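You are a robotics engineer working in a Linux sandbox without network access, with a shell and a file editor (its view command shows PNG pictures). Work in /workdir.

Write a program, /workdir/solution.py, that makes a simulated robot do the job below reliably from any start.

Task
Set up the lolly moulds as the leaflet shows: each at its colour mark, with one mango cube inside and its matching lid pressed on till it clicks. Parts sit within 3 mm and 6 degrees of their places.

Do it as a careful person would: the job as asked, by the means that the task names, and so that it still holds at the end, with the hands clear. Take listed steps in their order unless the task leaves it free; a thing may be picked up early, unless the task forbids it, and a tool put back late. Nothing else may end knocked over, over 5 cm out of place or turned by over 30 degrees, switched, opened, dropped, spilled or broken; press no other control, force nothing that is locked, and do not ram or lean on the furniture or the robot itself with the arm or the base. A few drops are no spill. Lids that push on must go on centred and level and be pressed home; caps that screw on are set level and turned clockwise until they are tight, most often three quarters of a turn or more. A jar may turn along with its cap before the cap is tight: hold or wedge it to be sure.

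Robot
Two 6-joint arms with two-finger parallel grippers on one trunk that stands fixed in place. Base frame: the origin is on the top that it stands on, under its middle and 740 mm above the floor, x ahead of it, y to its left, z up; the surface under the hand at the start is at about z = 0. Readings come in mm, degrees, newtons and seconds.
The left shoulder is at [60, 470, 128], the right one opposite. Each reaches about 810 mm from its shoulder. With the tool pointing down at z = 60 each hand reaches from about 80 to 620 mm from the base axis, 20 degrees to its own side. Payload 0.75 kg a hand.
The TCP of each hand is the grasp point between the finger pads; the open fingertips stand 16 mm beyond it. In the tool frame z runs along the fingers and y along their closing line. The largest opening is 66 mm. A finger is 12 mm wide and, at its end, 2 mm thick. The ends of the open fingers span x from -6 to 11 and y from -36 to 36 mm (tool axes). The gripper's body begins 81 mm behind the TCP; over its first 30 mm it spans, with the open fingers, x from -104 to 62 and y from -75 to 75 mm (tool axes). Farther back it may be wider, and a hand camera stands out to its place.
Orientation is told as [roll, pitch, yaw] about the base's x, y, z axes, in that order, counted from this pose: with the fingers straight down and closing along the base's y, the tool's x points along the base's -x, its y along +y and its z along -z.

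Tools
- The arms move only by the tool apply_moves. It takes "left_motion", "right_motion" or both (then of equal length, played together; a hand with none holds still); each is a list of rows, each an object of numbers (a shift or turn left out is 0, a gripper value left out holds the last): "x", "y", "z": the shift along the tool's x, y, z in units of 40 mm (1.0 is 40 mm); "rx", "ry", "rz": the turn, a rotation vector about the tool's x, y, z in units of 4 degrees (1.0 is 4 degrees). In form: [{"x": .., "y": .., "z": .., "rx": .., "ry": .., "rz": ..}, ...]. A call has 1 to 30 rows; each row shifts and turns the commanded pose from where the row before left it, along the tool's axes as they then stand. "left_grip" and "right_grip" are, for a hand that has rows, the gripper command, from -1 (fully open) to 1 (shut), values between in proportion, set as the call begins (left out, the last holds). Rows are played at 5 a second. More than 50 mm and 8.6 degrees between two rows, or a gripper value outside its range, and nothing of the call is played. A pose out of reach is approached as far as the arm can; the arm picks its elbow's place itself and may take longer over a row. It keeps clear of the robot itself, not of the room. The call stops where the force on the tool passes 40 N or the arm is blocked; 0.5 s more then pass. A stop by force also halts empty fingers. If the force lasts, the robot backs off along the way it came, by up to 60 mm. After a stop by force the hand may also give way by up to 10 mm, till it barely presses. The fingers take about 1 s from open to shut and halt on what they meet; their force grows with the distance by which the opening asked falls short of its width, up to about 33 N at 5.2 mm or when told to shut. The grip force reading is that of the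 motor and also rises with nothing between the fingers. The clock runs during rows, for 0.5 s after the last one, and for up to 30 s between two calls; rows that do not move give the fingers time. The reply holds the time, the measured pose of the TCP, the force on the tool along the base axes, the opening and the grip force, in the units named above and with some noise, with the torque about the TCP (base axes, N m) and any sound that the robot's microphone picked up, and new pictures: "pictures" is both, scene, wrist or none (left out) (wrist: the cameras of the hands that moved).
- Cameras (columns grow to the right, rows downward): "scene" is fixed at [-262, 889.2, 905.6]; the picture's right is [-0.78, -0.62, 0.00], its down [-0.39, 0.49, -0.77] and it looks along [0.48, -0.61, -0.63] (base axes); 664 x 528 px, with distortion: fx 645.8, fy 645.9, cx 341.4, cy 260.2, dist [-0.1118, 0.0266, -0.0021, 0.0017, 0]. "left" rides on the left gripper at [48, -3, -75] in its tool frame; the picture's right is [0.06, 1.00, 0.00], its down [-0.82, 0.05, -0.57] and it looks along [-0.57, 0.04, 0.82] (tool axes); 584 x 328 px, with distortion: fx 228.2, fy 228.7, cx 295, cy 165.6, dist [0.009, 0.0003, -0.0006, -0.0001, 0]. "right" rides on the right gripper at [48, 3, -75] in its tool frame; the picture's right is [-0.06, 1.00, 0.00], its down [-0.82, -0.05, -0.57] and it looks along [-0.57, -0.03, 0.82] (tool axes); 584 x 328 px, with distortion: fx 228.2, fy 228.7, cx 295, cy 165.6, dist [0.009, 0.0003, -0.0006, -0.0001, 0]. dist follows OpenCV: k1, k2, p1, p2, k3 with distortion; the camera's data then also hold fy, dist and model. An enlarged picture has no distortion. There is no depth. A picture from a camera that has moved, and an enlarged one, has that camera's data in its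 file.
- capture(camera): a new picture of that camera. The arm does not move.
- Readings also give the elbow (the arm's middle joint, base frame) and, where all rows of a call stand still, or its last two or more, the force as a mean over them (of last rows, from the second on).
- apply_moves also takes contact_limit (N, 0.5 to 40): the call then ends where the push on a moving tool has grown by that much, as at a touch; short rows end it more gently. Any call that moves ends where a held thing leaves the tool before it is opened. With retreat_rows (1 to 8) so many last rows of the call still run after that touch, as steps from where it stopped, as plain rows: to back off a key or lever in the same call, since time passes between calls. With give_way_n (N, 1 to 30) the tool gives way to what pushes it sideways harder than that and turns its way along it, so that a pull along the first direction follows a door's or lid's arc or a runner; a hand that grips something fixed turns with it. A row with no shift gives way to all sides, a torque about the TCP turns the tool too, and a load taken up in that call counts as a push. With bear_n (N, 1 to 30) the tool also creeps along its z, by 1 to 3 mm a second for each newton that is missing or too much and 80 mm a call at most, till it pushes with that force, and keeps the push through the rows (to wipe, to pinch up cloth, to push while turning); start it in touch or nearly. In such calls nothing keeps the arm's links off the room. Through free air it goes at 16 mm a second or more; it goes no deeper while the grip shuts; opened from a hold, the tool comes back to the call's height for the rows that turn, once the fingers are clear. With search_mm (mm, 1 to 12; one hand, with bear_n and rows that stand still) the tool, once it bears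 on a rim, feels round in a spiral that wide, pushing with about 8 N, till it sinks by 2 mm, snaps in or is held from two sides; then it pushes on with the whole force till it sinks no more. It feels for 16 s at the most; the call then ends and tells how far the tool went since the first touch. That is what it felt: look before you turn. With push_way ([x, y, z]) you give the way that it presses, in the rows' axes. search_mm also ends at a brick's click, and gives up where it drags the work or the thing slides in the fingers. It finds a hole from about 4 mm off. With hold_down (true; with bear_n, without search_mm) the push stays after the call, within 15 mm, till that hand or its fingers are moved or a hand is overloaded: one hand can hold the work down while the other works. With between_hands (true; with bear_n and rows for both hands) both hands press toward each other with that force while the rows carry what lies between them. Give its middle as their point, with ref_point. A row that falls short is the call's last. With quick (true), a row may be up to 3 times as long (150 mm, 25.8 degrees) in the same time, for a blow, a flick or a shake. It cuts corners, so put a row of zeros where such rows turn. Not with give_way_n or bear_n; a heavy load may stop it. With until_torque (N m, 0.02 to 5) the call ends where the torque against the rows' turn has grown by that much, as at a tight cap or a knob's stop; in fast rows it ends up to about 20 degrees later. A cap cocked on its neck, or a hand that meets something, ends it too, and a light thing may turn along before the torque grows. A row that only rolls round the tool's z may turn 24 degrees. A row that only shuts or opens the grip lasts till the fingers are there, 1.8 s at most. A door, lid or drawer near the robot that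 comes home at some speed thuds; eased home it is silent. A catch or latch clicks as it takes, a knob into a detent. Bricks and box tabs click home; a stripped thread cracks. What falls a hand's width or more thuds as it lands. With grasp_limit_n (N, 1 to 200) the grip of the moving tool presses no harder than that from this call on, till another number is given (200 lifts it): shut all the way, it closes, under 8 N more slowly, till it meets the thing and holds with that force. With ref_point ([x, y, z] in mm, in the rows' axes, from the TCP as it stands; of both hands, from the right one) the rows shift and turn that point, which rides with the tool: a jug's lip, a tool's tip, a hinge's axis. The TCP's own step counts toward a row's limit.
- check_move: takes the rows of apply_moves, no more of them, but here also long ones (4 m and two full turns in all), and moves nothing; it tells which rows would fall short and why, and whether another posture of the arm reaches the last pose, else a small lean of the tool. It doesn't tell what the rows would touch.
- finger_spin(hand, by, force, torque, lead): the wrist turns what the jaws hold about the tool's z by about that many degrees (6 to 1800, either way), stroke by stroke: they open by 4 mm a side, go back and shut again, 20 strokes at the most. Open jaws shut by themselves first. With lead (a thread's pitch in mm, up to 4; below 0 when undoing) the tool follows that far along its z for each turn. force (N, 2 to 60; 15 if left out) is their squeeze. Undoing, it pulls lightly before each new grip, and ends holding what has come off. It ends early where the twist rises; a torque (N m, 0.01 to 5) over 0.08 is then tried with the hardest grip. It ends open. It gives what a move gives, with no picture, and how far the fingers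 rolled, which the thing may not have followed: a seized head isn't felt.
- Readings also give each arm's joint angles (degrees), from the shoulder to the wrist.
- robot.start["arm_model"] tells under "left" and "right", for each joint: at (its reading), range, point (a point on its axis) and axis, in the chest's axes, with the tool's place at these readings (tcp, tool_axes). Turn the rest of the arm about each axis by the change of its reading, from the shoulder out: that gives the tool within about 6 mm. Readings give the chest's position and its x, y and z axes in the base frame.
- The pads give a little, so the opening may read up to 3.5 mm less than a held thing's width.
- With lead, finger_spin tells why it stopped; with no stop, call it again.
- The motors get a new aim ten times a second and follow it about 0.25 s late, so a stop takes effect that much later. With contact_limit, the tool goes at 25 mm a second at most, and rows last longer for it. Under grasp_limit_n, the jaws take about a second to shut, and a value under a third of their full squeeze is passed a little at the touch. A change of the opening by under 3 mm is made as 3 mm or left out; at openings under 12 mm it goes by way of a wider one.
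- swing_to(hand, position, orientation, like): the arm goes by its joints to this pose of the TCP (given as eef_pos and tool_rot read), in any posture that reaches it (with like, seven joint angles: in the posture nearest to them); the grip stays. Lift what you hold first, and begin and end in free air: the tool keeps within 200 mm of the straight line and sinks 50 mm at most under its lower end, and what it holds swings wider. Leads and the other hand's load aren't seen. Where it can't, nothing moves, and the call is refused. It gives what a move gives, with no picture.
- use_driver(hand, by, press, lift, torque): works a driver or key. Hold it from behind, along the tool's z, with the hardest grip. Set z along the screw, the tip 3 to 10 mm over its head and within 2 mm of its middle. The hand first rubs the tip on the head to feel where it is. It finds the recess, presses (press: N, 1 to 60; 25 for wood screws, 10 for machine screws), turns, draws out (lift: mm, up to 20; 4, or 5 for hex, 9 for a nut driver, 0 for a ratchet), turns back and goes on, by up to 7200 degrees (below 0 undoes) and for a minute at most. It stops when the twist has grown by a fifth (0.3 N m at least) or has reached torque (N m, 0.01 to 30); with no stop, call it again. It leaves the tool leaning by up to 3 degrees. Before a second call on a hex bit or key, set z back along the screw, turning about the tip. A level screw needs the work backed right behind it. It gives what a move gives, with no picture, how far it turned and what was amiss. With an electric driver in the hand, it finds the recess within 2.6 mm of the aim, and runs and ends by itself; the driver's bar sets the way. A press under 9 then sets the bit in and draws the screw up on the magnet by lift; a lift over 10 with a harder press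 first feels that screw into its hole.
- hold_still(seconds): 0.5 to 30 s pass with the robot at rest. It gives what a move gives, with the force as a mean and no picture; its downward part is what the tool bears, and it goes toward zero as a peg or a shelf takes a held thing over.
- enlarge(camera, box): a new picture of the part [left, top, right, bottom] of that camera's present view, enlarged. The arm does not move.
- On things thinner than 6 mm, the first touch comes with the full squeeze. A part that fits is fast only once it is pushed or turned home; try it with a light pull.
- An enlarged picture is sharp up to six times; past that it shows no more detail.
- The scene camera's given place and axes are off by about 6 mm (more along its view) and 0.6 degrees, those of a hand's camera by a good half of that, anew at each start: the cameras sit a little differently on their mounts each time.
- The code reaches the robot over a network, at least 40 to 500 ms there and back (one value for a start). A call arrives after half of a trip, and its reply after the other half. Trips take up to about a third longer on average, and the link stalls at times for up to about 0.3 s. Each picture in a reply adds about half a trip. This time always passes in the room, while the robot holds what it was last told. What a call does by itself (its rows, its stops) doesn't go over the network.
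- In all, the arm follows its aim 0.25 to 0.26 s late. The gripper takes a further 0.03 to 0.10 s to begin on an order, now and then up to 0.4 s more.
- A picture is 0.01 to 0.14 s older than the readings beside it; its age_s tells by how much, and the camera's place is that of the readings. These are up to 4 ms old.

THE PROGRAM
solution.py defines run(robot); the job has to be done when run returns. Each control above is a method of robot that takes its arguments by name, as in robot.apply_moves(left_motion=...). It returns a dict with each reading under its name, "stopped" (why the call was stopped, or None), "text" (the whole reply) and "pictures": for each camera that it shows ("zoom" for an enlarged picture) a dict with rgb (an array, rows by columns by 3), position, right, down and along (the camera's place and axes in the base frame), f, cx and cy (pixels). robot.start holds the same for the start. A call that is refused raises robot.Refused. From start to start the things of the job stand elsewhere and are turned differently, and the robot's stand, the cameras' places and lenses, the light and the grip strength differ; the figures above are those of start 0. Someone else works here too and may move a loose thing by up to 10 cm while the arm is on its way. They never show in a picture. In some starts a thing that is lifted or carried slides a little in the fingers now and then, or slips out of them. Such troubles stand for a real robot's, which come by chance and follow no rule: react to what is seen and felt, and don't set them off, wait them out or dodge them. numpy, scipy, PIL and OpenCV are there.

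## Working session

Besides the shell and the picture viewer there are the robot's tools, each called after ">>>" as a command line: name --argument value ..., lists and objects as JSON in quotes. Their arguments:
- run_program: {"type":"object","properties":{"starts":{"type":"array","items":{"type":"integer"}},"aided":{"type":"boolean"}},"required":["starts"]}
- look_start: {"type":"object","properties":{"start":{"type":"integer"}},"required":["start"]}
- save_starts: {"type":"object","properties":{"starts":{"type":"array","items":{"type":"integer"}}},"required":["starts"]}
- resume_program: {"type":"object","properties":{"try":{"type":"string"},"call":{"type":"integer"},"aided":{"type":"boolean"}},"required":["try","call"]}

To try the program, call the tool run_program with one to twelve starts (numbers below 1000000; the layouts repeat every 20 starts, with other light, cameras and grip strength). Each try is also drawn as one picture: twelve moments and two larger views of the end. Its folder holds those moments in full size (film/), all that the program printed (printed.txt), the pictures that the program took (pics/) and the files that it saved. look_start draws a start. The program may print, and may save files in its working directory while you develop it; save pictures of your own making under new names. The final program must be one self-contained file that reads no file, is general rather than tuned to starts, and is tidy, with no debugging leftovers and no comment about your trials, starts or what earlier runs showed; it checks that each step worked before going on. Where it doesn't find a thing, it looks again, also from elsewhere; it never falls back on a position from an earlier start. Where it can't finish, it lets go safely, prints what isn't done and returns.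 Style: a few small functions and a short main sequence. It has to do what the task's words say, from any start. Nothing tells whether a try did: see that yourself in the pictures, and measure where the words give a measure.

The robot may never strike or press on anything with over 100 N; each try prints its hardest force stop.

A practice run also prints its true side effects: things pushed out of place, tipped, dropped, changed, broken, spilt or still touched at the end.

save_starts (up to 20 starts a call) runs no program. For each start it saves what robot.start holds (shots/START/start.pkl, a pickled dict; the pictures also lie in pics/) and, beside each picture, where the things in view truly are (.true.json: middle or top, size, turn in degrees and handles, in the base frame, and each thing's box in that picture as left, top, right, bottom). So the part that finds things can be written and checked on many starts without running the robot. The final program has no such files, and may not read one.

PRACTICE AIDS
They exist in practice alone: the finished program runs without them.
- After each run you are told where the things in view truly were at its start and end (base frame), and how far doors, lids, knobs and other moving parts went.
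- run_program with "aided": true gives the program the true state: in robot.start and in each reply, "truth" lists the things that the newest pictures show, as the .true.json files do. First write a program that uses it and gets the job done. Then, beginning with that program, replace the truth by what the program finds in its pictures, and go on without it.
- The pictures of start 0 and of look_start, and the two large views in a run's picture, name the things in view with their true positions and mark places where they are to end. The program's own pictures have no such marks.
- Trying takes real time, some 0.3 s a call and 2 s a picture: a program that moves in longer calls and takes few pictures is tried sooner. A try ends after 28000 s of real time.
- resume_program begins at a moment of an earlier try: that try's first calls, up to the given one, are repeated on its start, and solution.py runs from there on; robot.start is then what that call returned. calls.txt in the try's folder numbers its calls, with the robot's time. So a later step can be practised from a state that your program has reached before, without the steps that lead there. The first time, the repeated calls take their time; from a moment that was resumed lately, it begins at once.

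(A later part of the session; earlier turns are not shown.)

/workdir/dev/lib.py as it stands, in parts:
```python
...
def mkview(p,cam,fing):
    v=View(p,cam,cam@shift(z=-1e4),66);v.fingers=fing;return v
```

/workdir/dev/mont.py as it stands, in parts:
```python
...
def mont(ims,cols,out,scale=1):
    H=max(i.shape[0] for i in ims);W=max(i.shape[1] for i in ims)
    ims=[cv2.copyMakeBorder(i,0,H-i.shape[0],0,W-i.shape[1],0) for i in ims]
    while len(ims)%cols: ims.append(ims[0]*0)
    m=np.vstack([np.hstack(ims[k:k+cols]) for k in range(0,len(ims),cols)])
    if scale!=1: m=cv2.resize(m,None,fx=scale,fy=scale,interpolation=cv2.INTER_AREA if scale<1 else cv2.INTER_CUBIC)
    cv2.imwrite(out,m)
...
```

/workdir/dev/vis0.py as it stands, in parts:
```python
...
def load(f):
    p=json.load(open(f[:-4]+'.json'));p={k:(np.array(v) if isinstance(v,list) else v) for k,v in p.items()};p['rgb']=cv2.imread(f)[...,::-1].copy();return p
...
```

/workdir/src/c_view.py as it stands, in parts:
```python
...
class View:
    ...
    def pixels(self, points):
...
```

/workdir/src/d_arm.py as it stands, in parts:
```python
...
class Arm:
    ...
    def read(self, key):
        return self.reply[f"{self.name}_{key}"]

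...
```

```bash
cd /workdir; cat src/c_view.py src/d_arm.py
```

```text
# ---------------------------------------------------------------- seeing

# Mixes of red, green and blue in which a piece is brighter than its surroundings.
CHANNELS = {"green": (-0.75, 1, -0.5), "purple": (0.3, -1.3, 1), "orange": (1, -1, -0.5), "mango": (0.5, 0, -1),
            "white": (0, 0, 1), "dark": (-0.33, -0.33, -0.33), "shade": (0.6, 0.6, 0.6)}
ANY_POSE = (20, 20, 20, 5, 5, 5)
ON_SURFACE = (20, 20, 1.0, 0.4, 0.4, 20)


class View:
    """One picture of a hand camera."""

    def __init__(self, picture, camera, tool, width):
        self.picture, self.camera = picture, camera
        self.image = cv2.GaussianBlur(picture["rgb"].astype(np.float32), (0, 0), 0.7)
        self.size = np.array(self.image.shape[1::-1])
        self.fingers = np.zeros(self.image.shape[:2], np.uint8)
        for side in (-1, 1):
            corners = self.pixels(placed(tool, finger(width, side, 1.5)))
            cv2.fillConvexPoly(self.fingers, cv2.convexHull(corners.round().astype(np.int32)), 1)
        r, g, b = np.moveaxis(self.image / (self.image.max(2, keepdims=True) + 8), 2, 0)
        tints = {"green": (g - np.maximum(r, b) - 0.06) / 0.12, "purple": (np.minimum(r, b) - g - 0.03) / 0.1,
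                 "orange": np.minimum(r - g - 0.26, r - b - 0.42) / 0.12,
                 "mango": np.minimum(g - b - 0.27, r - g) / 0.08}
        self.tint = {name: np.clip(tint, 0, 1) for name, tint in tints.items()}

    def pixels(self, points):
        p = self.picture
        local = (points - self.camera[:3, 3]) @ self.camera[:3, :3]
        x, y = np.moveaxis(local[..., :2] / np.maximum(local[..., 2:], 5), -1, 0)
        k1, k2, p1, p2, _ = p["dist"]
        r2 = np.minimum(x * x + y * y, 4)
        k = 1 + r2 * (k1 + r2 * k2) + 2 * np.clip(p1 * y + p2 * x, -0.01, 0.01)
        return np.stack([p["f"] * (x * k + p2 * r2) + p["cx"], p["fy"] * (y * k + p1 * r2) + p["cy"]], -1)

    def sample(self, image, pixels):
        pixels = pixels.astype(np.float32)
        return cv2.remap(image, pixels[..., 0], pixels[..., 1], cv2.INTER_LINEAR)

    def draw(self, things):
        """A picture of piece numbers, and for each number its thing, its look and its outline's corners."""
        eye = self.camera[:3, 3]
        middle = lambda t: placed(t.pose, (0, 0, 41 * (t.kind == "mould")))
        numbers, pieces = np.zeros(self.fingers.shape, np.int32), [(None, None, None)]
        for thing in sorted(things, key=lambda t: (t.kind != "stand", -norm(middle(t) - eye))):
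            for corners, look in thing.parts(placed(inv(thing.pose), eye)):
                corners = placed(thing.pose, corners)
                pixels = self.pixels(corners).astype(np.float32)
                hull = cv2.convexHull(pixels, returnPoints=False)[:, 0]
                if ((corners - eye) @ self.camera[:3, 2]).min() > 5:
                    cv2.fillConvexPoly(numbers, (pixels[hull] * 16).round().astype(np.int32), len(pieces), shift=4)
                    pieces.append((thing, look, corners[np.r_[hull, hull[0]]]))
        numbers[self.fingers > 0] = len(pieces)
        return numbers, pieces + [(None, None, None)]

    def outline(self, group, others):
        """Points on the visible edges of the group, with their outward normals and the channels that show them."""
        numbers, pieces = self.draw([*group, *(t for t in others if t not in group)])
        found = [(np.zeros((0, 3)), np.zeros((0, 2)), np.zeros(0, "U6"))]
        for number, (thing, look, corners) in enumerate(pieces):
            if thing not in group or look is None:
                continue
            sides = np.diff(self.pixels(corners), axis=0)
            lengths = np.r_[0, np.cumsum(norm(sides, axis=1))]
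            spots = np.arange(1, min(lengths[-1], 4000), 2.5)
            points = np.stack([np.interp(spots, lengths, c) for c in corners.T], -1)
            normals = sides[np.searchsorted(lengths, spots) - 1, ::-1] * (1, -1)
            normals /= norm(normals, axis=1, keepdims=True)
            pixels = self.pixels(points)
            inside = ((pixels > 4) & (pixels < self.size - 5)).all(1)
            points, normals, pixels = points[inside], normals[inside], pixels[inside]
            inner, outer = (numbers[tuple((pixels + d * normals).round().astype(int).T[::-1])] for d in (-1.5, 2.5))
            alike = np.array([pieces[n][1] == look for n in outer], bool)
            own = np.array([pieces[n][0] is thing and thing.kind == "lid" for n in outer], bool)
            keep = (inner == number) & (outer < number) & (own | ~alike)
            found.append((points[keep], normals[keep], np.where(alike, "shade", look)[keep]))
        return map(np.concatenate, zip(*found))

    def edges(self, pixels, normals, looks, reach):
        """How far along each normal the picture has an edge, and how clear it is (0 to 1)."""
        steps = np.arange(-reach - 1, reach + 1.1, 0.5)
        mixes = np.array([CHANNELS[look] for look in looks])
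        values = (self.sample(self.image, pixels[:, None] + steps[:, None] * normals[:, None]) * mixes[:, None]).sum(2)
        drop, steps, rows = values[:, :-2] - values[:, 2:], steps[1:-1], np.arange(len(pixels))
        drop[looks == "shade"] = np.abs(drop[looks == "shade"])
        peak = (drop[:, 1:-1] >= drop[:, :-2]) & (drop[:, 1:-1] >= drop[:, 2:])
        best = np.argmax(drop[:, 1:-1] * peak * np.exp(-0.5 * (steps[1:-1] / reach) ** 2), 1)
        a, b, c = (drop[rows, best + i] for i in range(3))
        offsets = steps[best + 1] + 0.25 * np.clip((a - c) / np.minimum(a - 2 * b + c, -1e-3), -1, 1)
        return offsets, np.clip((b - 1.5) / 6, 0, 1) * peak[rows, best]

    def fit(self, group, others, freedom, reach=8):
        """Moves the group as one body onto its edges in the picture.

        Returns the share of its outline that lies on edges and the information matrix of its pose.
        """
        lead, prior = group[0], np.diag(np.array(freedom, float) ** -2)
        moved, slack = np.zeros(6), 2.0 if lead.kind == "cube" else 1.0
        for reach in np.maximum(reach * np.array([1, 1, 0.7, 0.5, 0.35, 0.2, 0]), 2 * slack):
            points, normals, looks = self.outline(group, others)
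            if len(points) < 15:
                return 0.0, prior
            pixels, pivot = self.pixels(points), shift(*lead.pose[:3, 3])
            offsets, clear = self.edges(pixels, normals, looks, reach)
            slope = np.stack([((self.pixels(points + 0.1 * e) - pixels) * normals).sum(1) * 10 for e in np.eye(3)], 1)
            slope, step = np.c_[slope, np.radians(np.cross(points - pivot[:3, 3], slope))], np.zeros(6)
            for scale in np.maximum(reach / np.arange(2, 14, 2), 0.4 * slack):
                weighted = slope.T * clear / (1 + ((offsets - slope @ step) / scale) ** 2)
                information = weighted @ slope + prior
                step = np.linalg.solve(information, weighted @ offsets - prior @ moved)
            moved += step
            for thing in group:
                thing.pose = pivot @ screw(step) @ inv(pivot) @ thing.pose
        on_edge = (np.abs(offsets - slope @ step) < slack) & (clear > 0.25)
        return on_edge.mean(), information

    def filled(self, thing, others):
        """The share of the thing's coloured pieces that shows their colour, and how much of them is in view."""
        numbers, pieces = self.draw([thing, *(t for t in others if t is not thing)])
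        tints, whole = [np.zeros(0)], 1.0
        for number, (owner, look, corners) in enumerate(pieces):
            if owner is thing and look in self.tint:
                tints.append(self.tint[look][numbers == number])
                whole = max(whole, cv2.contourArea(self.pixels(corners).astype(np.float32)))
        tints = np.concatenate(tints)
        return tints.sum() / max(len(tints), 1), len(tints) / whole

    def guesses(self, thing, rests, others, centre, span, count):
        """The poses within span of the centre at which the thing would best cover free pixels of its colours."""
        numbers, pieces = self.draw(others)
        free = np.array([owner is None or owner.kind == "stand" for owner, _, _ in pieces[:-1]] + [False])[numbers]
        steps = np.arange(-span, span + 1, 5.0)
        spots = box(centre[0] + steps, centre[1] + steps, [0])
        pixels = self.pixels(spots + (0, 0, 40))
        spots = spots[((pixels > 0) & (pixels < self.size)).all(1) & (norm(spots - self.camera[:3, 3], axis=1) < 560)]
        if len(spots) == 0:
            return []
        pieces = [(p[::max(1, len(p) // 11)], look) for p, look in thing.parts((0, 0, 0)) if look in self.tint]
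        maps = {look: cv2.GaussianBlur(self.tint[look] * free, (0, 0), 1.5) for _, look in pieces}
        scores = np.zeros((len(rests), len(spots)))
        for (i, rest), (corners, look) in product(enumerate(rests), pieces):
            for scale, weight in ((0.7, 1.0), (2.0, -0.5)):
                points = placed(rest, corners.mean(0) + scale * (corners - corners.mean(0)))
                scores[i] += weight * self.sample(maps[look], self.pixels(spots[:, None] + points)).mean(1) / len(pieces)
        poses = []
        while len(poses) < count and scores.max() > 0.2:
            i, k = np.unravel_index(scores.argmax(), scores.shape)
            poses.append(shift(*spots[k]) @ rests[i])
            scores[:, norm(spots - spots[k], axis=1) < 18] = 0
        return poses


# ---------------------------------------------------------------- the arms

class Arm:
    """One arm. Its poses are true ones: the readings, corrected by the calibrated errors."""

    # Expected errors: six joint offsets, the sag of three joints, the camera's shift and turn on its mount.
    SPREAD = np.r_[[2.0] * 6, [0.3] * 3, [3.5] * 3, [0.35] * 3]

    def __init__(self, robot, name):
        self.robot, self.name, self.reply = robot, name, robot.start
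        model = robot.start["arm_model"][name]
        joints = np.array([model["point"][i] for i in (1, 3, 5)] + [model["tcp"]])
        self.shoulder = joints[0] + robot.start["chest position"]
        self.links = norm(np.diff(joints, axis=0), axis=1)
        self.errors = np.zeros(len(self.SPREAD))
        self.held = None

    def read(self, key):
        return self.reply[f"{self.name}_{key}"]

    def forward(self, q):
        pose = shift(*self.shoulder) @ turn("z", q[0]) @ turn("y", q[1]) @ shift(z=self.links[0]) @ turn("y", q[2])
        return pose @ shift(z=self.links[1]) @ turn("z", q[3]) @ turn("y", q[4]) @ turn("z", q[5]) @ shift(z=self.links[2])

    def wrist(self, pose):
        return pose[:3, 3] - self.links[2] * pose[:3, 2] - self.shoulder

    def joints(self, pose):
        wrist, (upper, fore, _) = self.wrist(pose), self.links
        bend = np.arccos(np.clip((wrist @ wrist - upper ** 2 - fore ** 2) / (2 * upper * fore), -1, 1))
        slope = heading((wrist[2], norm(wrist[:2]))) - heading((upper + fore * np.cos(bend), fore * np.sin(bend)))
        m = (turn("z", heading(wrist)) @ turn("y", slope + np.degrees(bend))).T @ pose
        return np.array([heading(wrist), slope, np.degrees(bend), heading(m[:, 2]), lean(m), heading((-m[2, 0], m[2, 1]))])

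    def corrected(self, pose, errors):
        q = self.joints(pose)
        upper, fore, hand = np.sin(np.radians(np.cumsum(q[[1, 2, 4]])))
        sag = np.array([0, errors[6] * (upper + 0.6 * fore), errors[7] * fore, 0, errors[8] * hand, 0])
        return self.forward(q + errors[:6] + sag) @ inv(self.forward(q)) @ pose

    def reading(self):
        rotation = Rotation.from_euler("xyz", self.read("tool_rot"), degrees=True).as_matrix()
        return frame(rotation, self.read("eef_pos")) @ pointing(0, 0)

    def pose(self):
        return self.corrected(self.reading(), self.errors)

    def camera(self, reading, mount, errors):
        return self.corrected(reading, errors) @ mount @ screw(errors[9:])

    def look(self):
        picture = self.robot.capture(camera=self.name)["pictures"][self.name]
        axes = Rotation.from_matrix(np.c_[picture["right"], picture["down"], picture["along"]]).as_matrix()
        reading = self.reading()
        self.mount = inv(reading) @ frame(axes, picture["position"])
        return View(picture, self.camera(reading, self.mount, self.errors), self.pose(), self.read("width"))

    def play(self, rows, grip=None, **options):
        if grip is not None:
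            options[f"{self.name}_grip"] = float(np.clip(1 - grip / 33, -1, 1))
        self.reply = self.robot.apply_moves(**{f"{self.name}_motion": rows}, **options)
        return not self.reply["stopped"]

    def move(self, *poses, step=30, **options):
        """Goes straight from pose to pose; false if it was stopped."""
        now, rows = self.reading(), []
        for pose in poses:
            goal = self.corrected(pose, -self.errors)
            goal = goal @ inv(self.corrected(goal, self.errors)) @ pose
            way, spin = goal[:3, 3] - now[:3, 3], unscrew(inv(now) @ goal)[3:]
            count = int(max(norm(way) / step, norm(spin) / 7)) + 1
            for _ in range(count):
                row = np.r_[way @ now[:3, :3], spin] / count
                rows.append(dict(zip(("x", "y", "z", "rx", "ry", "rz"), (row / ((40,) * 3 + (4,) * 3)).tolist())))
                now = now @ screw(row)
        return all(self.play(rows[i:i + 30], **options) for i in range(0, len(rows), 30))

    def settle(self, pose, within=0.8):
        """Corrects for the joints' friction until the tool is at the pose."""
        for _ in range(6):
            miss = unscrew(inv(pose) @ self.pose())
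            if norm(miss[:3]) < within and norm(miss[3:]) < within or not self.move(pose):
                break

    def within_reach(self, pose, limit=590):
        """The pose, drawn in level toward the shoulder as far as the arm needs."""
        wrist = self.wrist(pose)
        excess = max(0, 1 - np.sqrt(max(limit ** 2 - wrist[2] ** 2, 0)) / norm(wrist[:2]))
        return shift(*(-excess * wrist[:2])) @ pose

    def route(self, start, goal):
        """A straight way on which the tool turns as the joints would turn it, so that none runs into its limit."""
        a, b = self.joints(start), self.joints(goal)
        count = int(max(norm(goal[:3, 3] - start[:3, 3]) / 30, norm(b - a) / 8)) + 1
        return [self.within_reach(frame(self.forward(a + f * (b - a))[:3, :3], start[:3, 3] + f * (goal - start)[:3, 3]), 600)
                for f in np.arange(1, count + 1) / count]

    def travel(self, goal, height, **options):
        """Goes to the goal by way of this height."""
        start = self.pose()
        up, over = (self.within_reach(shift(z=max(0, height - p[2, 3])) @ p, 596) for p in (start, goal))
        return self.move(up, *self.route(up, over), goal, **options)
```

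```bash
cd /workdir; cat /tmp/t2.py; echo ------; cat dev/lib.py; echo -----; cat /tmp/a.py; cat dev/mont.py
```

```text
def survey_pose(arm, x, y, azimuth=0, tilt=0, back=150):
    """A pose from which the camera has this spot of the table in the clear part of its picture."""
    pose = shift(x, y, 50) @ pointing(azimuth, tilt) @ shift(z=-back)
    return arm.within_reach(shift(z=max(0, 175 - pose[2, 3])) @ pose, 585)

def find_stand(view, centre, span):
    best = (0.6, None)
    stand = Thing("stand", "white", None)
    for pose in view.guesses(stand, [turn("z", a) for a in range(0, 360, 5)], [], centre, span, 6):
        stand = Thing("stand", "white", pose)
        view.fit([stand], [], ANY_POSE, 10)
        score = view.fit([stand], [], ANY_POSE, 5)[0]
        (lambda *a:0)('   stand cand', unscrew(pose).round(), round(score, 2), np.round(view.filled(stand, []), 2))
        if score > best[0] and view.filled(stand, [])[0] > 0.4:
            best = (score, stand)
    return best[1]

def solve(arms, shots, stand):
    n = len(Arm.SPREAD)
    def misses(x):
        pose = shift(x[-3], x[-2]) @ turn("z", x[-1]); out = []
        for arm, reading, mount, seen, weight in shots:
            i = arms.index(arm) * n
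            now = arm.camera(reading, mount, x[i:i + n] * Arm.SPREAD) @ seen
            out.append(weight @ np.r_[(now - pose)[:3, 3], unscrew(now @ inv(pose))[3:]])
        return np.array(out)
    x = np.r_[np.concatenate([a.errors / Arm.SPREAD for a in arms]), stand.pose[:2, 3], heading(stand.pose[:, 0])]
    x = least_squares(lambda x: np.r_[misses(x).ravel(), x[:-3]], x).x
    for i, arm in enumerate(arms):
        arm.errors = x[i * n:i * n + n] * Arm.SPREAD
    stand.pose = shift(x[-3], x[-2]) @ turn("z", x[-1])
    return norm(misses(x), axis=1)

def run(robot):
    import pickle
    np.set_printoptions(precision=2, suppress=True, linewidth=200)
    arms = left, right = [Arm(robot, n) for n in ("left", "right")]
    park = lambda a: a.travel(shift(250, a.shoulder[1] * 1.1, 230) @ pointing(0, 0), 220)
    park(left)
    right.travel(survey_pose(right, 300, -50, 10, 0, 180), 220)
    stand = find_stand(right.look(), (330, -30), 200)
    shots = []
    for arm in (right, left):
        for swing, tilt in ((0, 0), (-70, 10), (-140, -15), (-140, -45), (-30, 45), (30, 25), (70, 10), (140, -15), (140, -45), (0, 50)):
            x, y = stand.pose[:2, 3]
            arm.travel(survey_pose(arm, x, y, heading(stand.pose[:3, 3] - arm.shoulder) + swing, tilt, 130), 190)
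            view = arm.look()
            seen = find_stand(view, stand.pose[:2, 3], 50)
            if seen:
                score, information = view.fit([seen], [], ANY_POSE, 2)
                cov = inv(information) * 2 + np.diag([0.2] * 3 + [0.08] * 3) ** 2
                shots.append((arm, arm.reading(), arm.mount, inv(view.camera) @ seen.pose, inv(np.linalg.cholesky(cov))))
                (lambda *a:0)(arm.name, swing, tilt, round(score, 2), np.sqrt(np.diag(cov)), solve(arms, shots, stand).max())
        (lambda *a:0)(arm.errors, unscrew(stand.pose))
        park(arm)
    (lambda *a:0)(solve(arms, shots, stand), right.errors)

    tr = robot.start['truth']; sc=robot.start['pictures']['scene']
    def zoom(p):
        u=View(sc,frame(np.c_[sc['right'],sc['down'],sc['along']],sc['position']),np.eye(4),0).pixels(np.array(p,float))
        robot.enlarge(camera='scene',box=[int(u[0]-50),int(u[1]-40),int(u[0]+50),int(u[1]+40)])
    def st(a,tag): print(tag,a.pose()[:3,3],a.read('width'),a.read('gripper_force'),a.read('ft_force'),a.reply['stopped'])
    t=[t for t in tr if t['name']=='stick lid'][1]
    G=shift(*t['centre'][:2],80)@pointing(t['yaw']+180,0)
    right.travel(G@shift(z=-70),180);right.settle(G@shift(z=-70))
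    v=right.look();L=Thing('lid','green',shift(*t['centre'][:2],51)@turn('z',t['yaw']));print(v.fit([L],[],(20,20,1,.4,.4,.1))[0],unscrew(L.pose))
    G[:2,3]=L.pose[:2,3];G=G@shift(x=-3)
    right.move(G@shift(z=-20));right.settle(G);st(right,'at')
    right.play([{}]*6,grip=0);st(right,'shut');right.look()
    right.move(G@shift(z=-60),step=10);st(right,'lift');right.look()
    az=heading(sc['position']-(330,-150,0))
    for a in (az,az-90):
        right.travel(shift(330,-150,290)@pointing(a,0),200);zoom((330,-150,260))
    right.travel(G@shift(z=-60),200);right.settle(G@shift(z=-60));right.move(G@shift(z=-20));right.settle(G);right.play([{}]*6,grip=40);right.move(G@shift(z=-80));park(right)
    t=[t for t in tr if t['name']=='lolly mould'][4]
    G=shift(*t['centre'][:2],80)@pointing(0,0)
    left.travel(G@shift(z=-70),180);left.settle(G@shift(z=-70))
    v=left.look();L=Thing('mould','purple',shift(*t['centre'][:2],4));print(v.fit([L],[],ON_SURFACE)[0],unscrew(L.pose))
    G[:2,3]=L.pose[:2,3];G=G@shift(x=-3)
    left.move(G@shift(z=-20));left.settle(G);st(left,'at')
    left.play([{}]*6,grip=0);st(left,'shut');left.look()
    left.move(G@shift(z=-60),step=10);st(left,'lift');left.look()
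    left.travel(shift(330,300,330)@pointing(20,0),200);zoom((330,300,300))
    left.travel(G@shift(z=-60),200);left.settle(G@shift(z=-60));left.move(G@shift(z=-20));left.settle(G);left.play([{}]*6,grip=66);left.move(G@shift(z=-80))
    t=[t for t in tr if t['name']=='mango cube'][0]
    for az,tilt in ((0,-35),(-90,0),(90,0)):
        left.travel(shift(*t['centre'][:2],20)@pointing(az,tilt)@shift(z=-60),170);robot.enlarge(camera='left',box=[190,30,400,200])
------
import glob,sys,pickle,json
exec(''.join(open(f).read() for f in sorted(glob.glob('/workdir/src/[a-z]_*.py'))))
sys.path.insert(0,'/workdir/dev')
from mont import mont
np.set_printoptions(precision=1,suppress=True,linewidth=200)
def overlay(v,groups,others,k=2,gamma=.8):
    im=cv2.resize((255*(v.picture['rgb'][...,::-1]/255.)**gamma).astype(np.uint8),None,fx=k,fy=k,interpolation=cv2.INTER_CUBIC)
    for g in groups:
        P,n,l=v.outline(g,others)
        if len(P)==0: continue
        u=v.pixels(P);o,c=v.edges(u,n,l,2)
        for a,b,d in zip(u,o,c): cv2.circle(im,tuple(np.round((a+.5)*k-.5).astype(int)),1 if k>1 else 0,(255,255,0) if abs(b)<1 and d>.25 else (0,0,255),-1)
    return im
def mkview(p,cam,fing):
    v=View(p,cam,cam@shift(z=-1e4),66);v.fingers=fing;return v
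-----
exec(open('/workdir/dev/lib.py').read())
import time
for run in ('005_start2','005_start16'):
  tr,L=pickle.load(open(f'runs/{run}/log.pkl','rb'));ims=[]
  for i,(p,cam,fing) in enumerate(L):
    v=mkview(p,cam,fing);found=[];t0=time.time();txt=[]
    kinds=[('mould',c,[shift(z=4)]) for c in COLOURS]+[('cube','mango',[shift(z=17)@turn('z',a) for a in(0,30,60)])] if i<15 else [('lid',c,[shift(z=51)@turn('z',a) for a in range(0,180,30)]) for c in COLOURS]
    for kind,c,rests in kinds:
        for pose in v.guesses(Thing(kind,c,None),rests,found,cam[:2,3],300,9):
            t=Thing(kind,c,pose);v.fit([t],found,ON_SURFACE,8);s,_=v.fit([t],found,ON_SURFACE,3);f,vis=v.filled(t,found)
            d=min(tr,key=lambda q:norm(np.array(q['centre'][:2])-t.pose[:2,3]));e=t.pose[:2,3]-d['centre'][:2]
            ok=s>.6 and f>.6 and vis>.4 and all(apart(t,0)if 0 else apart(t.pose,o.pose)>15 for o in found)
            if ok: found.append(t)
            if ok and i in(1,3,4,5,15,17,18,19): txt.append(f"{kind[0]}{c[0]} {s:.2f} {f:.2f} {vis:.1f} {e if norm(e)<20 else ''} z{t.pose[2,3]:.1f} {heading(t.pose[:,0]):.0f}")
    if txt: print(run,i,f'{time.time()-t0:.1f}s',' | '.join(txt[:5]))
    ims.append(overlay(v,[[t] for t in found],found,2))
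  pickle.dump(ims,open(f'/tmp/{run}.ims','wb'))
  if run=='005_start16': mont([ims[i][:480,200:1000] for i in(1,3,6,7,15,17,18,19)],2,'/tmp/z.png',.9)
import cv2,sys,numpy as np
def mont(ims,cols,out,scale=1):
    H=max(i.shape[0] for i in ims);W=max(i.shape[1] for i in ims)
    ims=[cv2.copyMakeBorder(i,0,H-i.shape[0],0,W-i.shape[1],0) for i in ims]
    while len(ims)%cols: ims.append(ims[0]*0)
    m=np.vstack([np.hstack(ims[k:k+cols]) for k in range(0,len(ims),cols)])
    if scale!=1: m=cv2.resize(m,None,fx=scale,fy=scale,interpolation=cv2.INTER_AREA if scale<1 else cv2.INTER_CUBIC)
    cv2.imwrite(out,m)
if __name__=='__main__':
    out=sys.argv[1]; cols=int(sys.argv[2]); sc=float(sys.argv[3])
    ims=[]
    for f in sys.argv[4:]:
        i=cv2.imread(f); cv2.putText(i,f.split('/')[-1][:-4],(4,16),0,0.55,(0,0,255),2); ims.append(i)
    mont(ims,cols,out,sc)
```

View /workdir/start0/pics/000_scene.png

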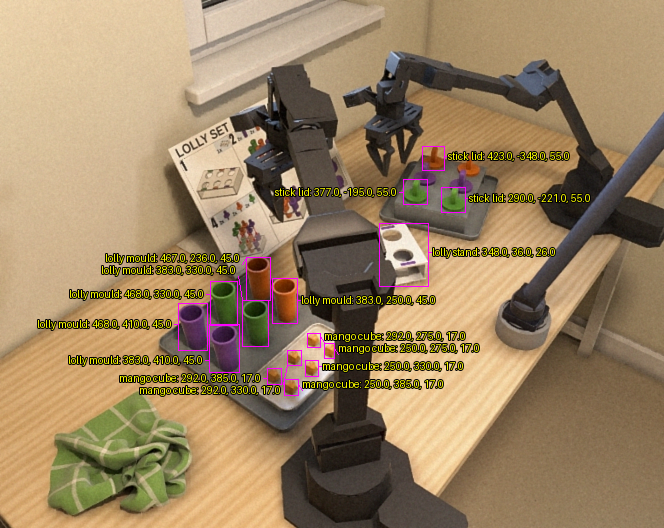

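```bash
cd /workdir; ls runs/006_start14/pics | tr '\n' ' '; cat runs/006_start14/printed.txt | tail -40 | cut -c1-400; python3 -c "
import json
for t in json.load(open('shots/14/pics/000_scene.true.json')) if isinstance(json.load(open('shots/14/pics/000_scene.true.json')),list) else json.load(open('shots/14/pics/000_scene.true.json')).items(): print(t)
" | cut -c1-600 | head -20
```

```text
000_left.json 000_left.png 000_right.json 000_right.png 000_scene.json 000_scene.png 004_right.json 004_right.png 006_right.json 006_right.png 009_right.json 009_right.png 012_right.json 012_right.png 014_right.json 014_right.png 017_right.json 017_right.png 020_right.json 020_right.png 022_right.json 022_right.png 025_right.json 025_right.png 027_right.json 027_right.png 031_right.json 031_right.png 035_left.json 035_left.png 038_left.json 038_left.png 041_left.json 041_left.png 043_left.json 043_left.png 046_left.json 046_left.png 049_left.json 049_left.png 051_left.json 051_left.png 054_left.json 054_left.png 056_left.json 056_left.png 060_left.json 060_left.png 071_right.json 071_right.png 076_right.json 076_right.png 078_right.json 078_right.png 080_zoom.json 080_zoom.png 083_zoom.json 083_zoom.png 111_left.json 111_left.png 121_left.json 121_left.png 123_left.json 123_left.png 125_zoom.json 125_zoom.png 144_zoom.json 144_zoom.png 148_zoom.json 148_zoom.png 151_zoom.json 151_zoom.png 0.8116883116883117 [ 323.79 -212.41   51.99    0.22    0.1   -96.  ]
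at [ 324.31 -209.47   80.57] 66.0 0.1 [0.6, 1.5, 5.0] None
shut [ 324.08 -210.55   78.48] 10.8 32.9 [-2.8, -3.1, 1.9] None
lift [ 323.04 -210.98  130.88] 10.8 32.8 [1.2, 1.9, -5.3] None
0.9945652173913043 [390.82 405.84   3.33  -0.01  -0.4    6.63]
at [393.   405.95  78.32] 66.0 0.0 [2.0, -1.6, -4.6] None
shut [393.3  406.15  78.74] 43.3 33.1 [4.6, -1.8, -0.1] None
lift [392.18 407.06 137.36] 43.3 32.7 [0.3, 0.0, -6.6] None
('time_s', 0.0)
('things', [{'name': 'lolly stand', 'centre': [390.0, 37.0, 26.0], 'size': [224.0, 140.0, 52.0], 'yaw': -95.0, 'tilt': 0, 'foot_top_z': [0.0, 52.0], 'box': [277, 271, 430, 363]}, {'name': 'lolly mould', 'centre': [383.0, 330.0, 45.0], 'size': [48.0, 48.0, 82.0], 'yaw': -90.0, 'tilt': 0, 'foot_top_z': [4.0, 86.0], 'box': [243, 335, 290, 424]}, {'name': 'mango cube', 'centre': [250.0, 385.0, 17.0], 'size': [22.0, 19.0, 20.0], 'yaw': -90.0, 'tilt': 3, 'foot_top_z': [7.0, 28.0], 'box': [358, 442, 382, 470]}, {'name': 'lolly mould', 'centre': [468.0, 330.0, 45.0], 'size': [48.0, 48.0, 82.0], 'yaw':
```

```bash
cd /workdir; cat > /tmp/c.py <<'E'
exec(open('/workdir/dev/lib.py').read())
ims=[]
for run in ('005_start2','005_start16'):
  tr,L=pickle.load(open(f'runs/{run}/log.pkl','rb'))
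  cubes=[t for t in tr if t['name']=='mango cube']
  print([(t['centre'],t['size'],t['yaw'],t['tilt']) for t in cubes])
  n=0
  for i,(p,cam,fing) in enumerate(L[:15]):
    v=mkview(p,cam,fing)
    u=v.pixels(np.array([t['centre'] for t in cubes]))
    ok=((u>20)&(u<v.size-20)).all(1)
    if ok.sum()>=4 and n<3:
        n+=1
        c=u[ok].mean(0).astype(int); x0=np.clip(c[0]-110,0,584-220); y0=np.clip(c[1]-70,0,328-140)
        ims.append(cv2.resize(p['rgb'][y0:y0+140,x0:x0+220,::-1],None,fx=2.2,fy=2.2,interpolation=cv2.INTER_CUBIC)); print(run,i)
for f in ('144','148','151'):
    im=cv2.imread(f'runs/006_start14/pics/{f}_zoom.png'); ims.append(cv2.resize(im,(484,391)))
mont(ims,3,'/tmp/z.png')
E
python3 /tmp/c.py
```

```text
[([241.0, 353.0, 17.0], [22.0, 19.0, 20.0], -91.0, 3), ([283.0, 352.0, 17.0], [22.0, 19.0, 20.0], -91.0, 3), ([240.0, 298.0, 17.0], [22.0, 19.0, 20.0], -91.0, 3), ([282.0, 297.0, 17.0], [22.0, 19.0, 20.0], -91.0, 3), ([238.0, 243.0, 17.0], [22.0, 19.0, 20.0], -91.0, 3), ([280.0, 242.0, 17.0], [22.0, 19.0, 20.0], -91.0, 3)]
005_start2 0
005_start2 4
005_start2 6
[([233.0, 230.0, 17.0], [22.0, 19.0, 20.0], -88.0, 3), ([275.0, 231.0, 17.0], [22.0, 19.0, 20.0], -88.0, 3), ([235.0, 175.0, 17.0], [22.0, 19.0, 20.0], -88.0, 3), ([277.0, 176.0, 17.0], [22.0, 19.0, 20.0], -88.0, 3), ([237.0, 120.0, 17.0], [22.0, 19.0, 20.0], -88.0, 3), ([279.0, 121.0, 17.0], [22.0, 19.0, 20.0], -88.0, 3)]
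005_start16 0
005_start16 4
005_start16 6
```

View /tmp/z.png

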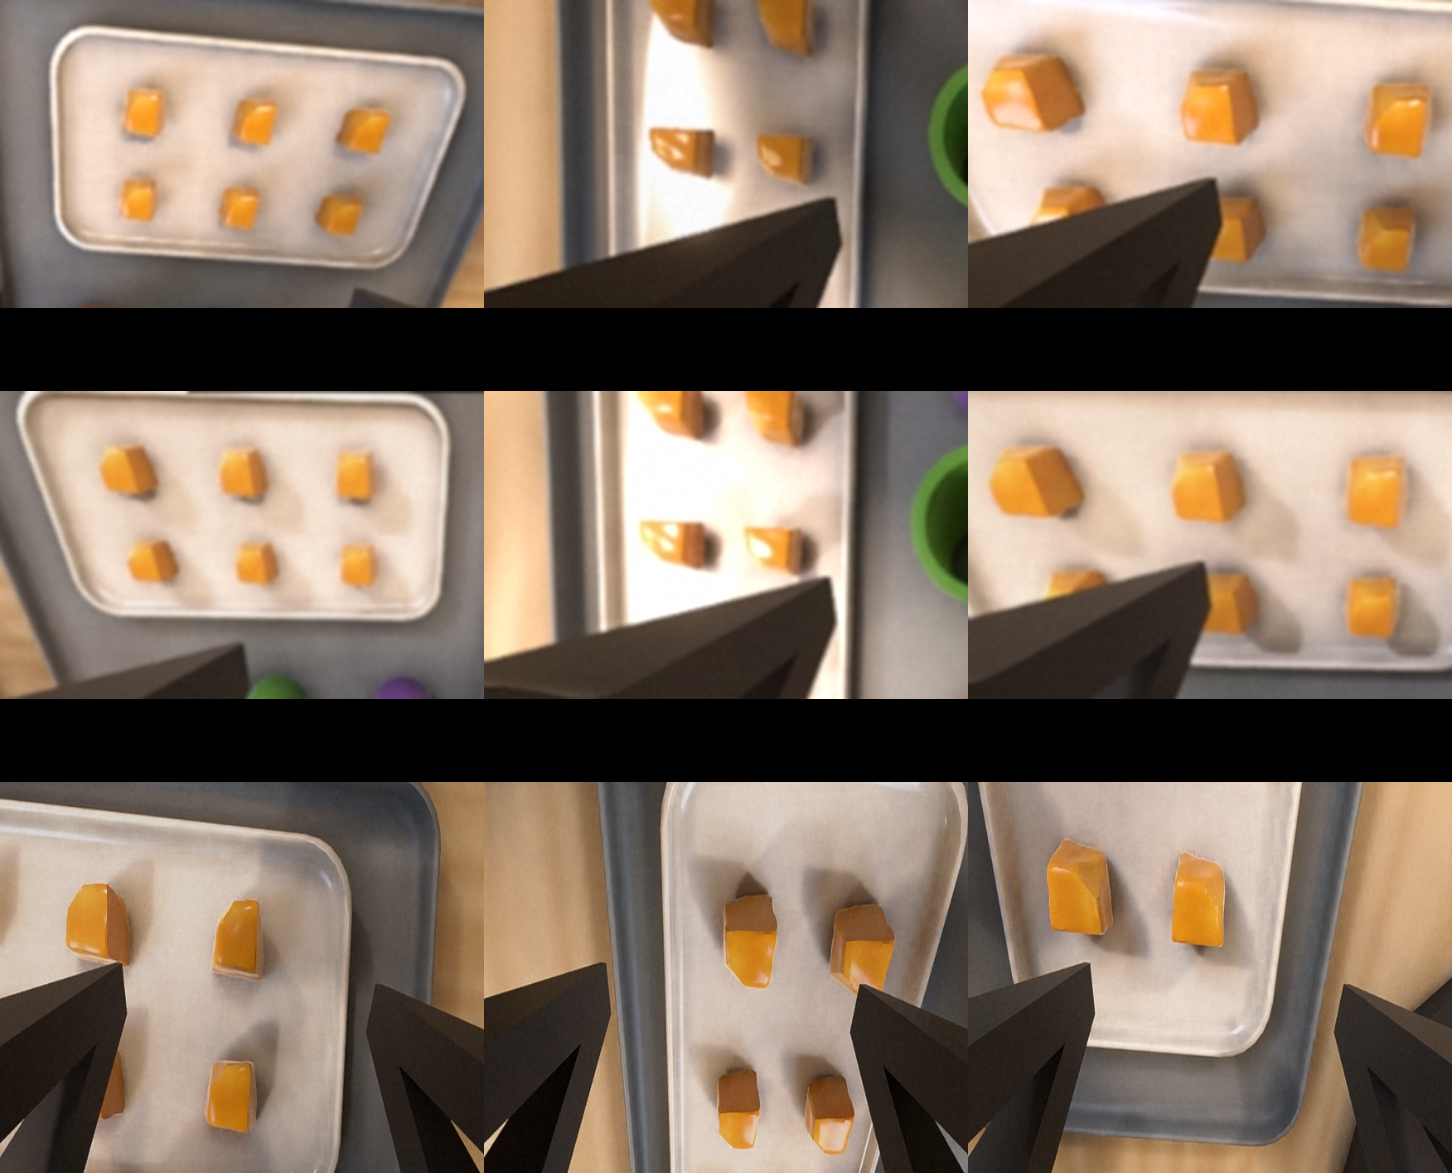

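```bash
cd /workdir; cat > /tmp/c.py <<'E'
exec(open('/workdir/dev/lib.py').read())
def hist(rgbs):
    H=np.zeros((100,100))
    for rgb in rgbs:
        im=cv2.GaussianBlur(rgb.astype(np.float32),(0,0),.7)
        n=im/(im.max(2,keepdims=True)+8); m=(im[...,0]>=im.max(2))&(im[...,0]>50)
        r,g,b=n[m].T
        H+=np.histogram2d(r-b,r-g,100,[[0,1],[0,1]])[0]
    H=np.log1p(H); H=(H/H.max()*255).astype(np.uint8)
    H=cv2.applyColorMap(cv2.resize(H,None,fx=3,fy=3,interpolation=0),cv2.COLORMAP_JET)
    for k in range(0,300,30): H[k]=H[k]//2+100; H[:,k]=H[:,k]//2+100
    return H
ims=[]
for run in ('005_start2','005_start16'):
  tr,L=pickle.load(open(f'runs/{run}/log.pkl','rb'))
  ims.append(hist([p['rgb'] for p,_,_ in L[:15]]))
ims.append(hist([cv2.imread(f)[...,::-1] for f in glob.glob('runs/006_start14/pics/1*_left.png')+glob.glob('runs/006_start14/pics/1[45]*_zoom.png')]))
for s in (0,3,5,6,8,9,10,11,12):
  ims.append(hist([cv2.imread(f'shots/{s}/pics/000_left.png')[...,::-1]]))
mont(ims,4,'/tmp/z.png')
E
python3 /tmp/c.py
```

```text
(no output)
```

View /tmp/z.png

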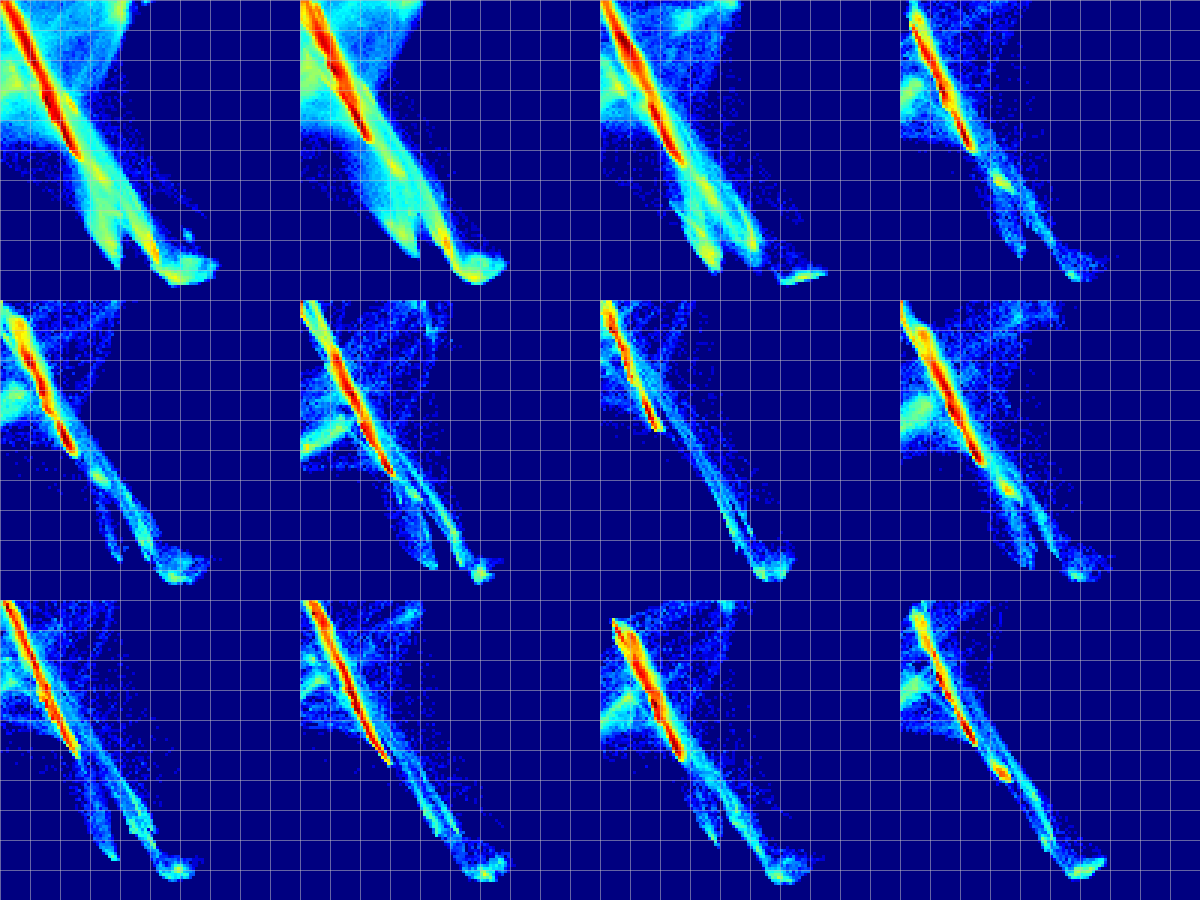

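```bash
cd /workdir; python3 - <<'E'
import cv2,sys
sys.path.insert(0,'dev')
from mont import mont
P='runs/006_start14/pics/'
a=[cv2.imread(P+f) for f in ('080_zoom.png','083_zoom.png')]
print(a[0].shape)
b=[cv2.resize(cv2.imread(P+f)[0:240,140:440],(a[0].shape[1],a[0].shape[0]),interpolation=cv2.INTER_CUBIC) for f in ('071_right.png','078_right.png')]
mont(a+b,2,'/tmp/z.png')
E
```

```text
(524, 664, 3)
```

View /tmp/z.png

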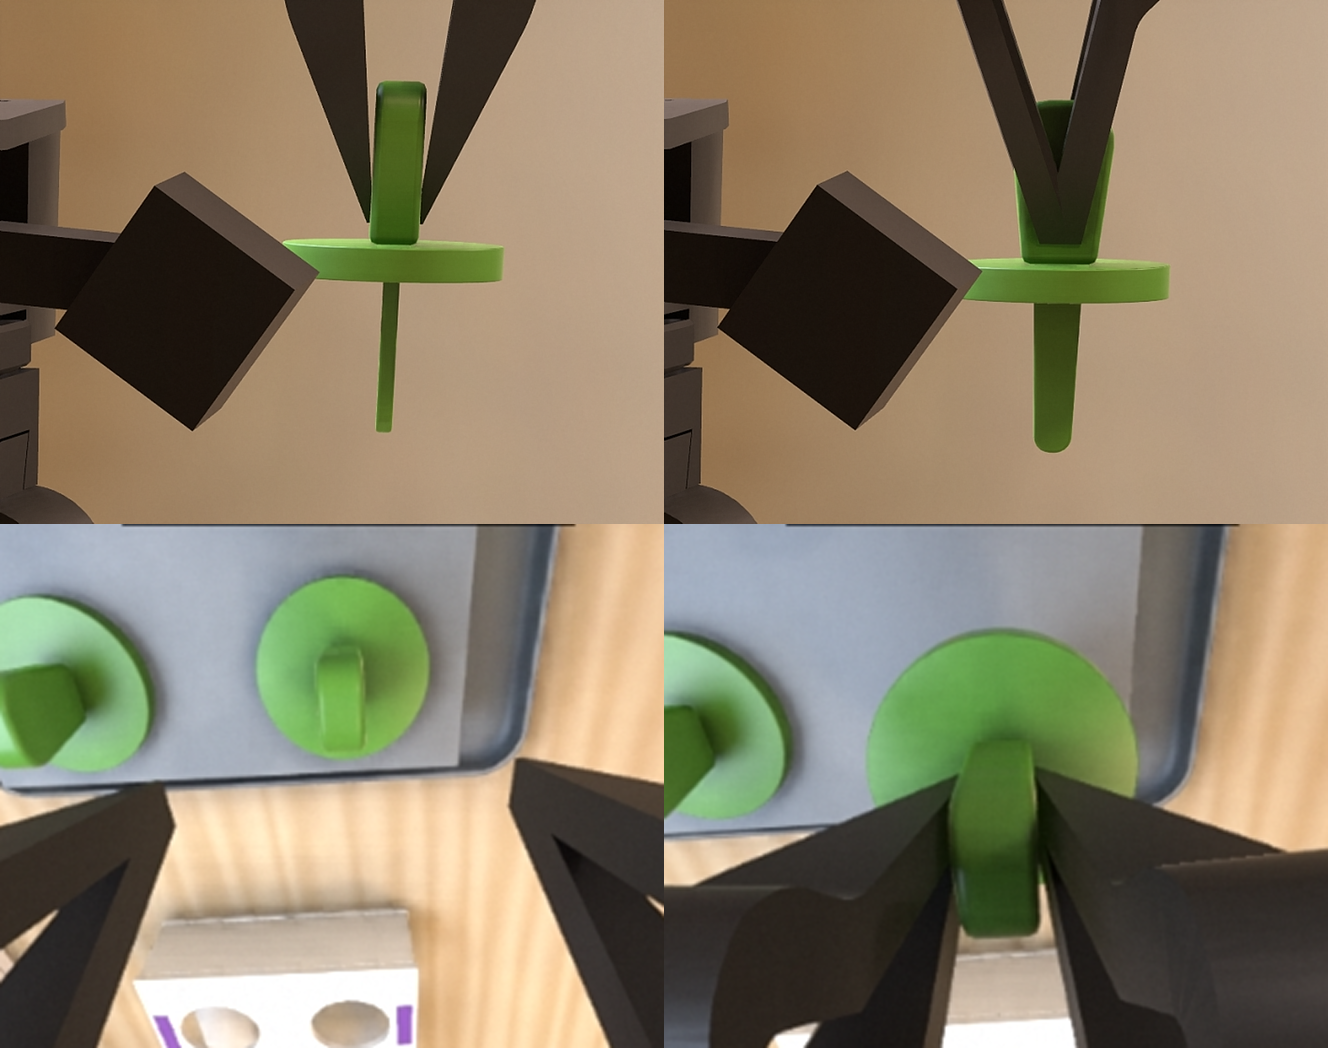

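```bash
cd /workdir; python3 - <<'E'
import pickle
s=pickle.load(open('shots/0/start.pkl','rb'))
for n in ('left','right'):
    m=s['arm_model'][n]; print(m['at'],m['range']); print(m['axis'])
print([k for k in s])
E
sed -n 1,3p runs/006_start14/calls.txt | cut -c1-300; tail -3 runs/006_start14/calls.txt | cut -c1-200
```

```text
[36.85, -6.27, 0.0, 77.51, -0.03, 109.61, 36.74] [[-175.0, 175.0], [-104.0, 70.0], [0.0, 0.0], [2.0, 178.0], [-175.0, 175.0], [-105.0, 126.0], [-175.0, 175.0]]
[[0.0, 0.0, -1.0], [0.5998, 0.8002, 0.0], [0.0, 0.0, 0.0], [0.5998, 0.8002, 0.0], [-0.7577, 0.5679, -0.3215], [0.5996, 0.8003, 0.0005], [0.0116, -0.0093, 0.9999]]
[55.63, 39.95, 0.0, 28.3, 0.07, 112.28, 55.48] [[-175.0, 175.0], [-104.0, 70.0], [0.0, 0.0], [2.0, 178.0], [-175.0, 175.0], [-105.0, 126.0], [-175.0, 175.0]]
[[0.0, 0.0, 1.0], [-0.8254, 0.5646, 0.0], [0.0, 0.0, 0.0], [-0.8254, 0.5646, 0.0], [0.5244, 0.7666, 0.3705], [-0.8256, 0.5642, 0.0012], [-0.0062, -0.0071, -1.0]]
['stopped', 'text', 't', 'left_eef_pos', 'left_tool_rot', 'left_ft_force', 'left_moment', 'left_width', 'left_gripper_force', 'left_joint angles', 'left_elbow', 'right_eef_pos', 'right_tool_rot', 'right_ft_force', 'right_moment', 'right_width', 'right_gripper_force', 'right_joint angles', 'right_elbow', 'chest position', 'chest axes', 'pictures', 'arm_model']
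1 3.5 s apply_moves
2 7.6 s apply_moves
3 7.8 s capture
124 244.2 s apply_moves
125 249.5 s apply_moves
126 249.7 s enlarge
```

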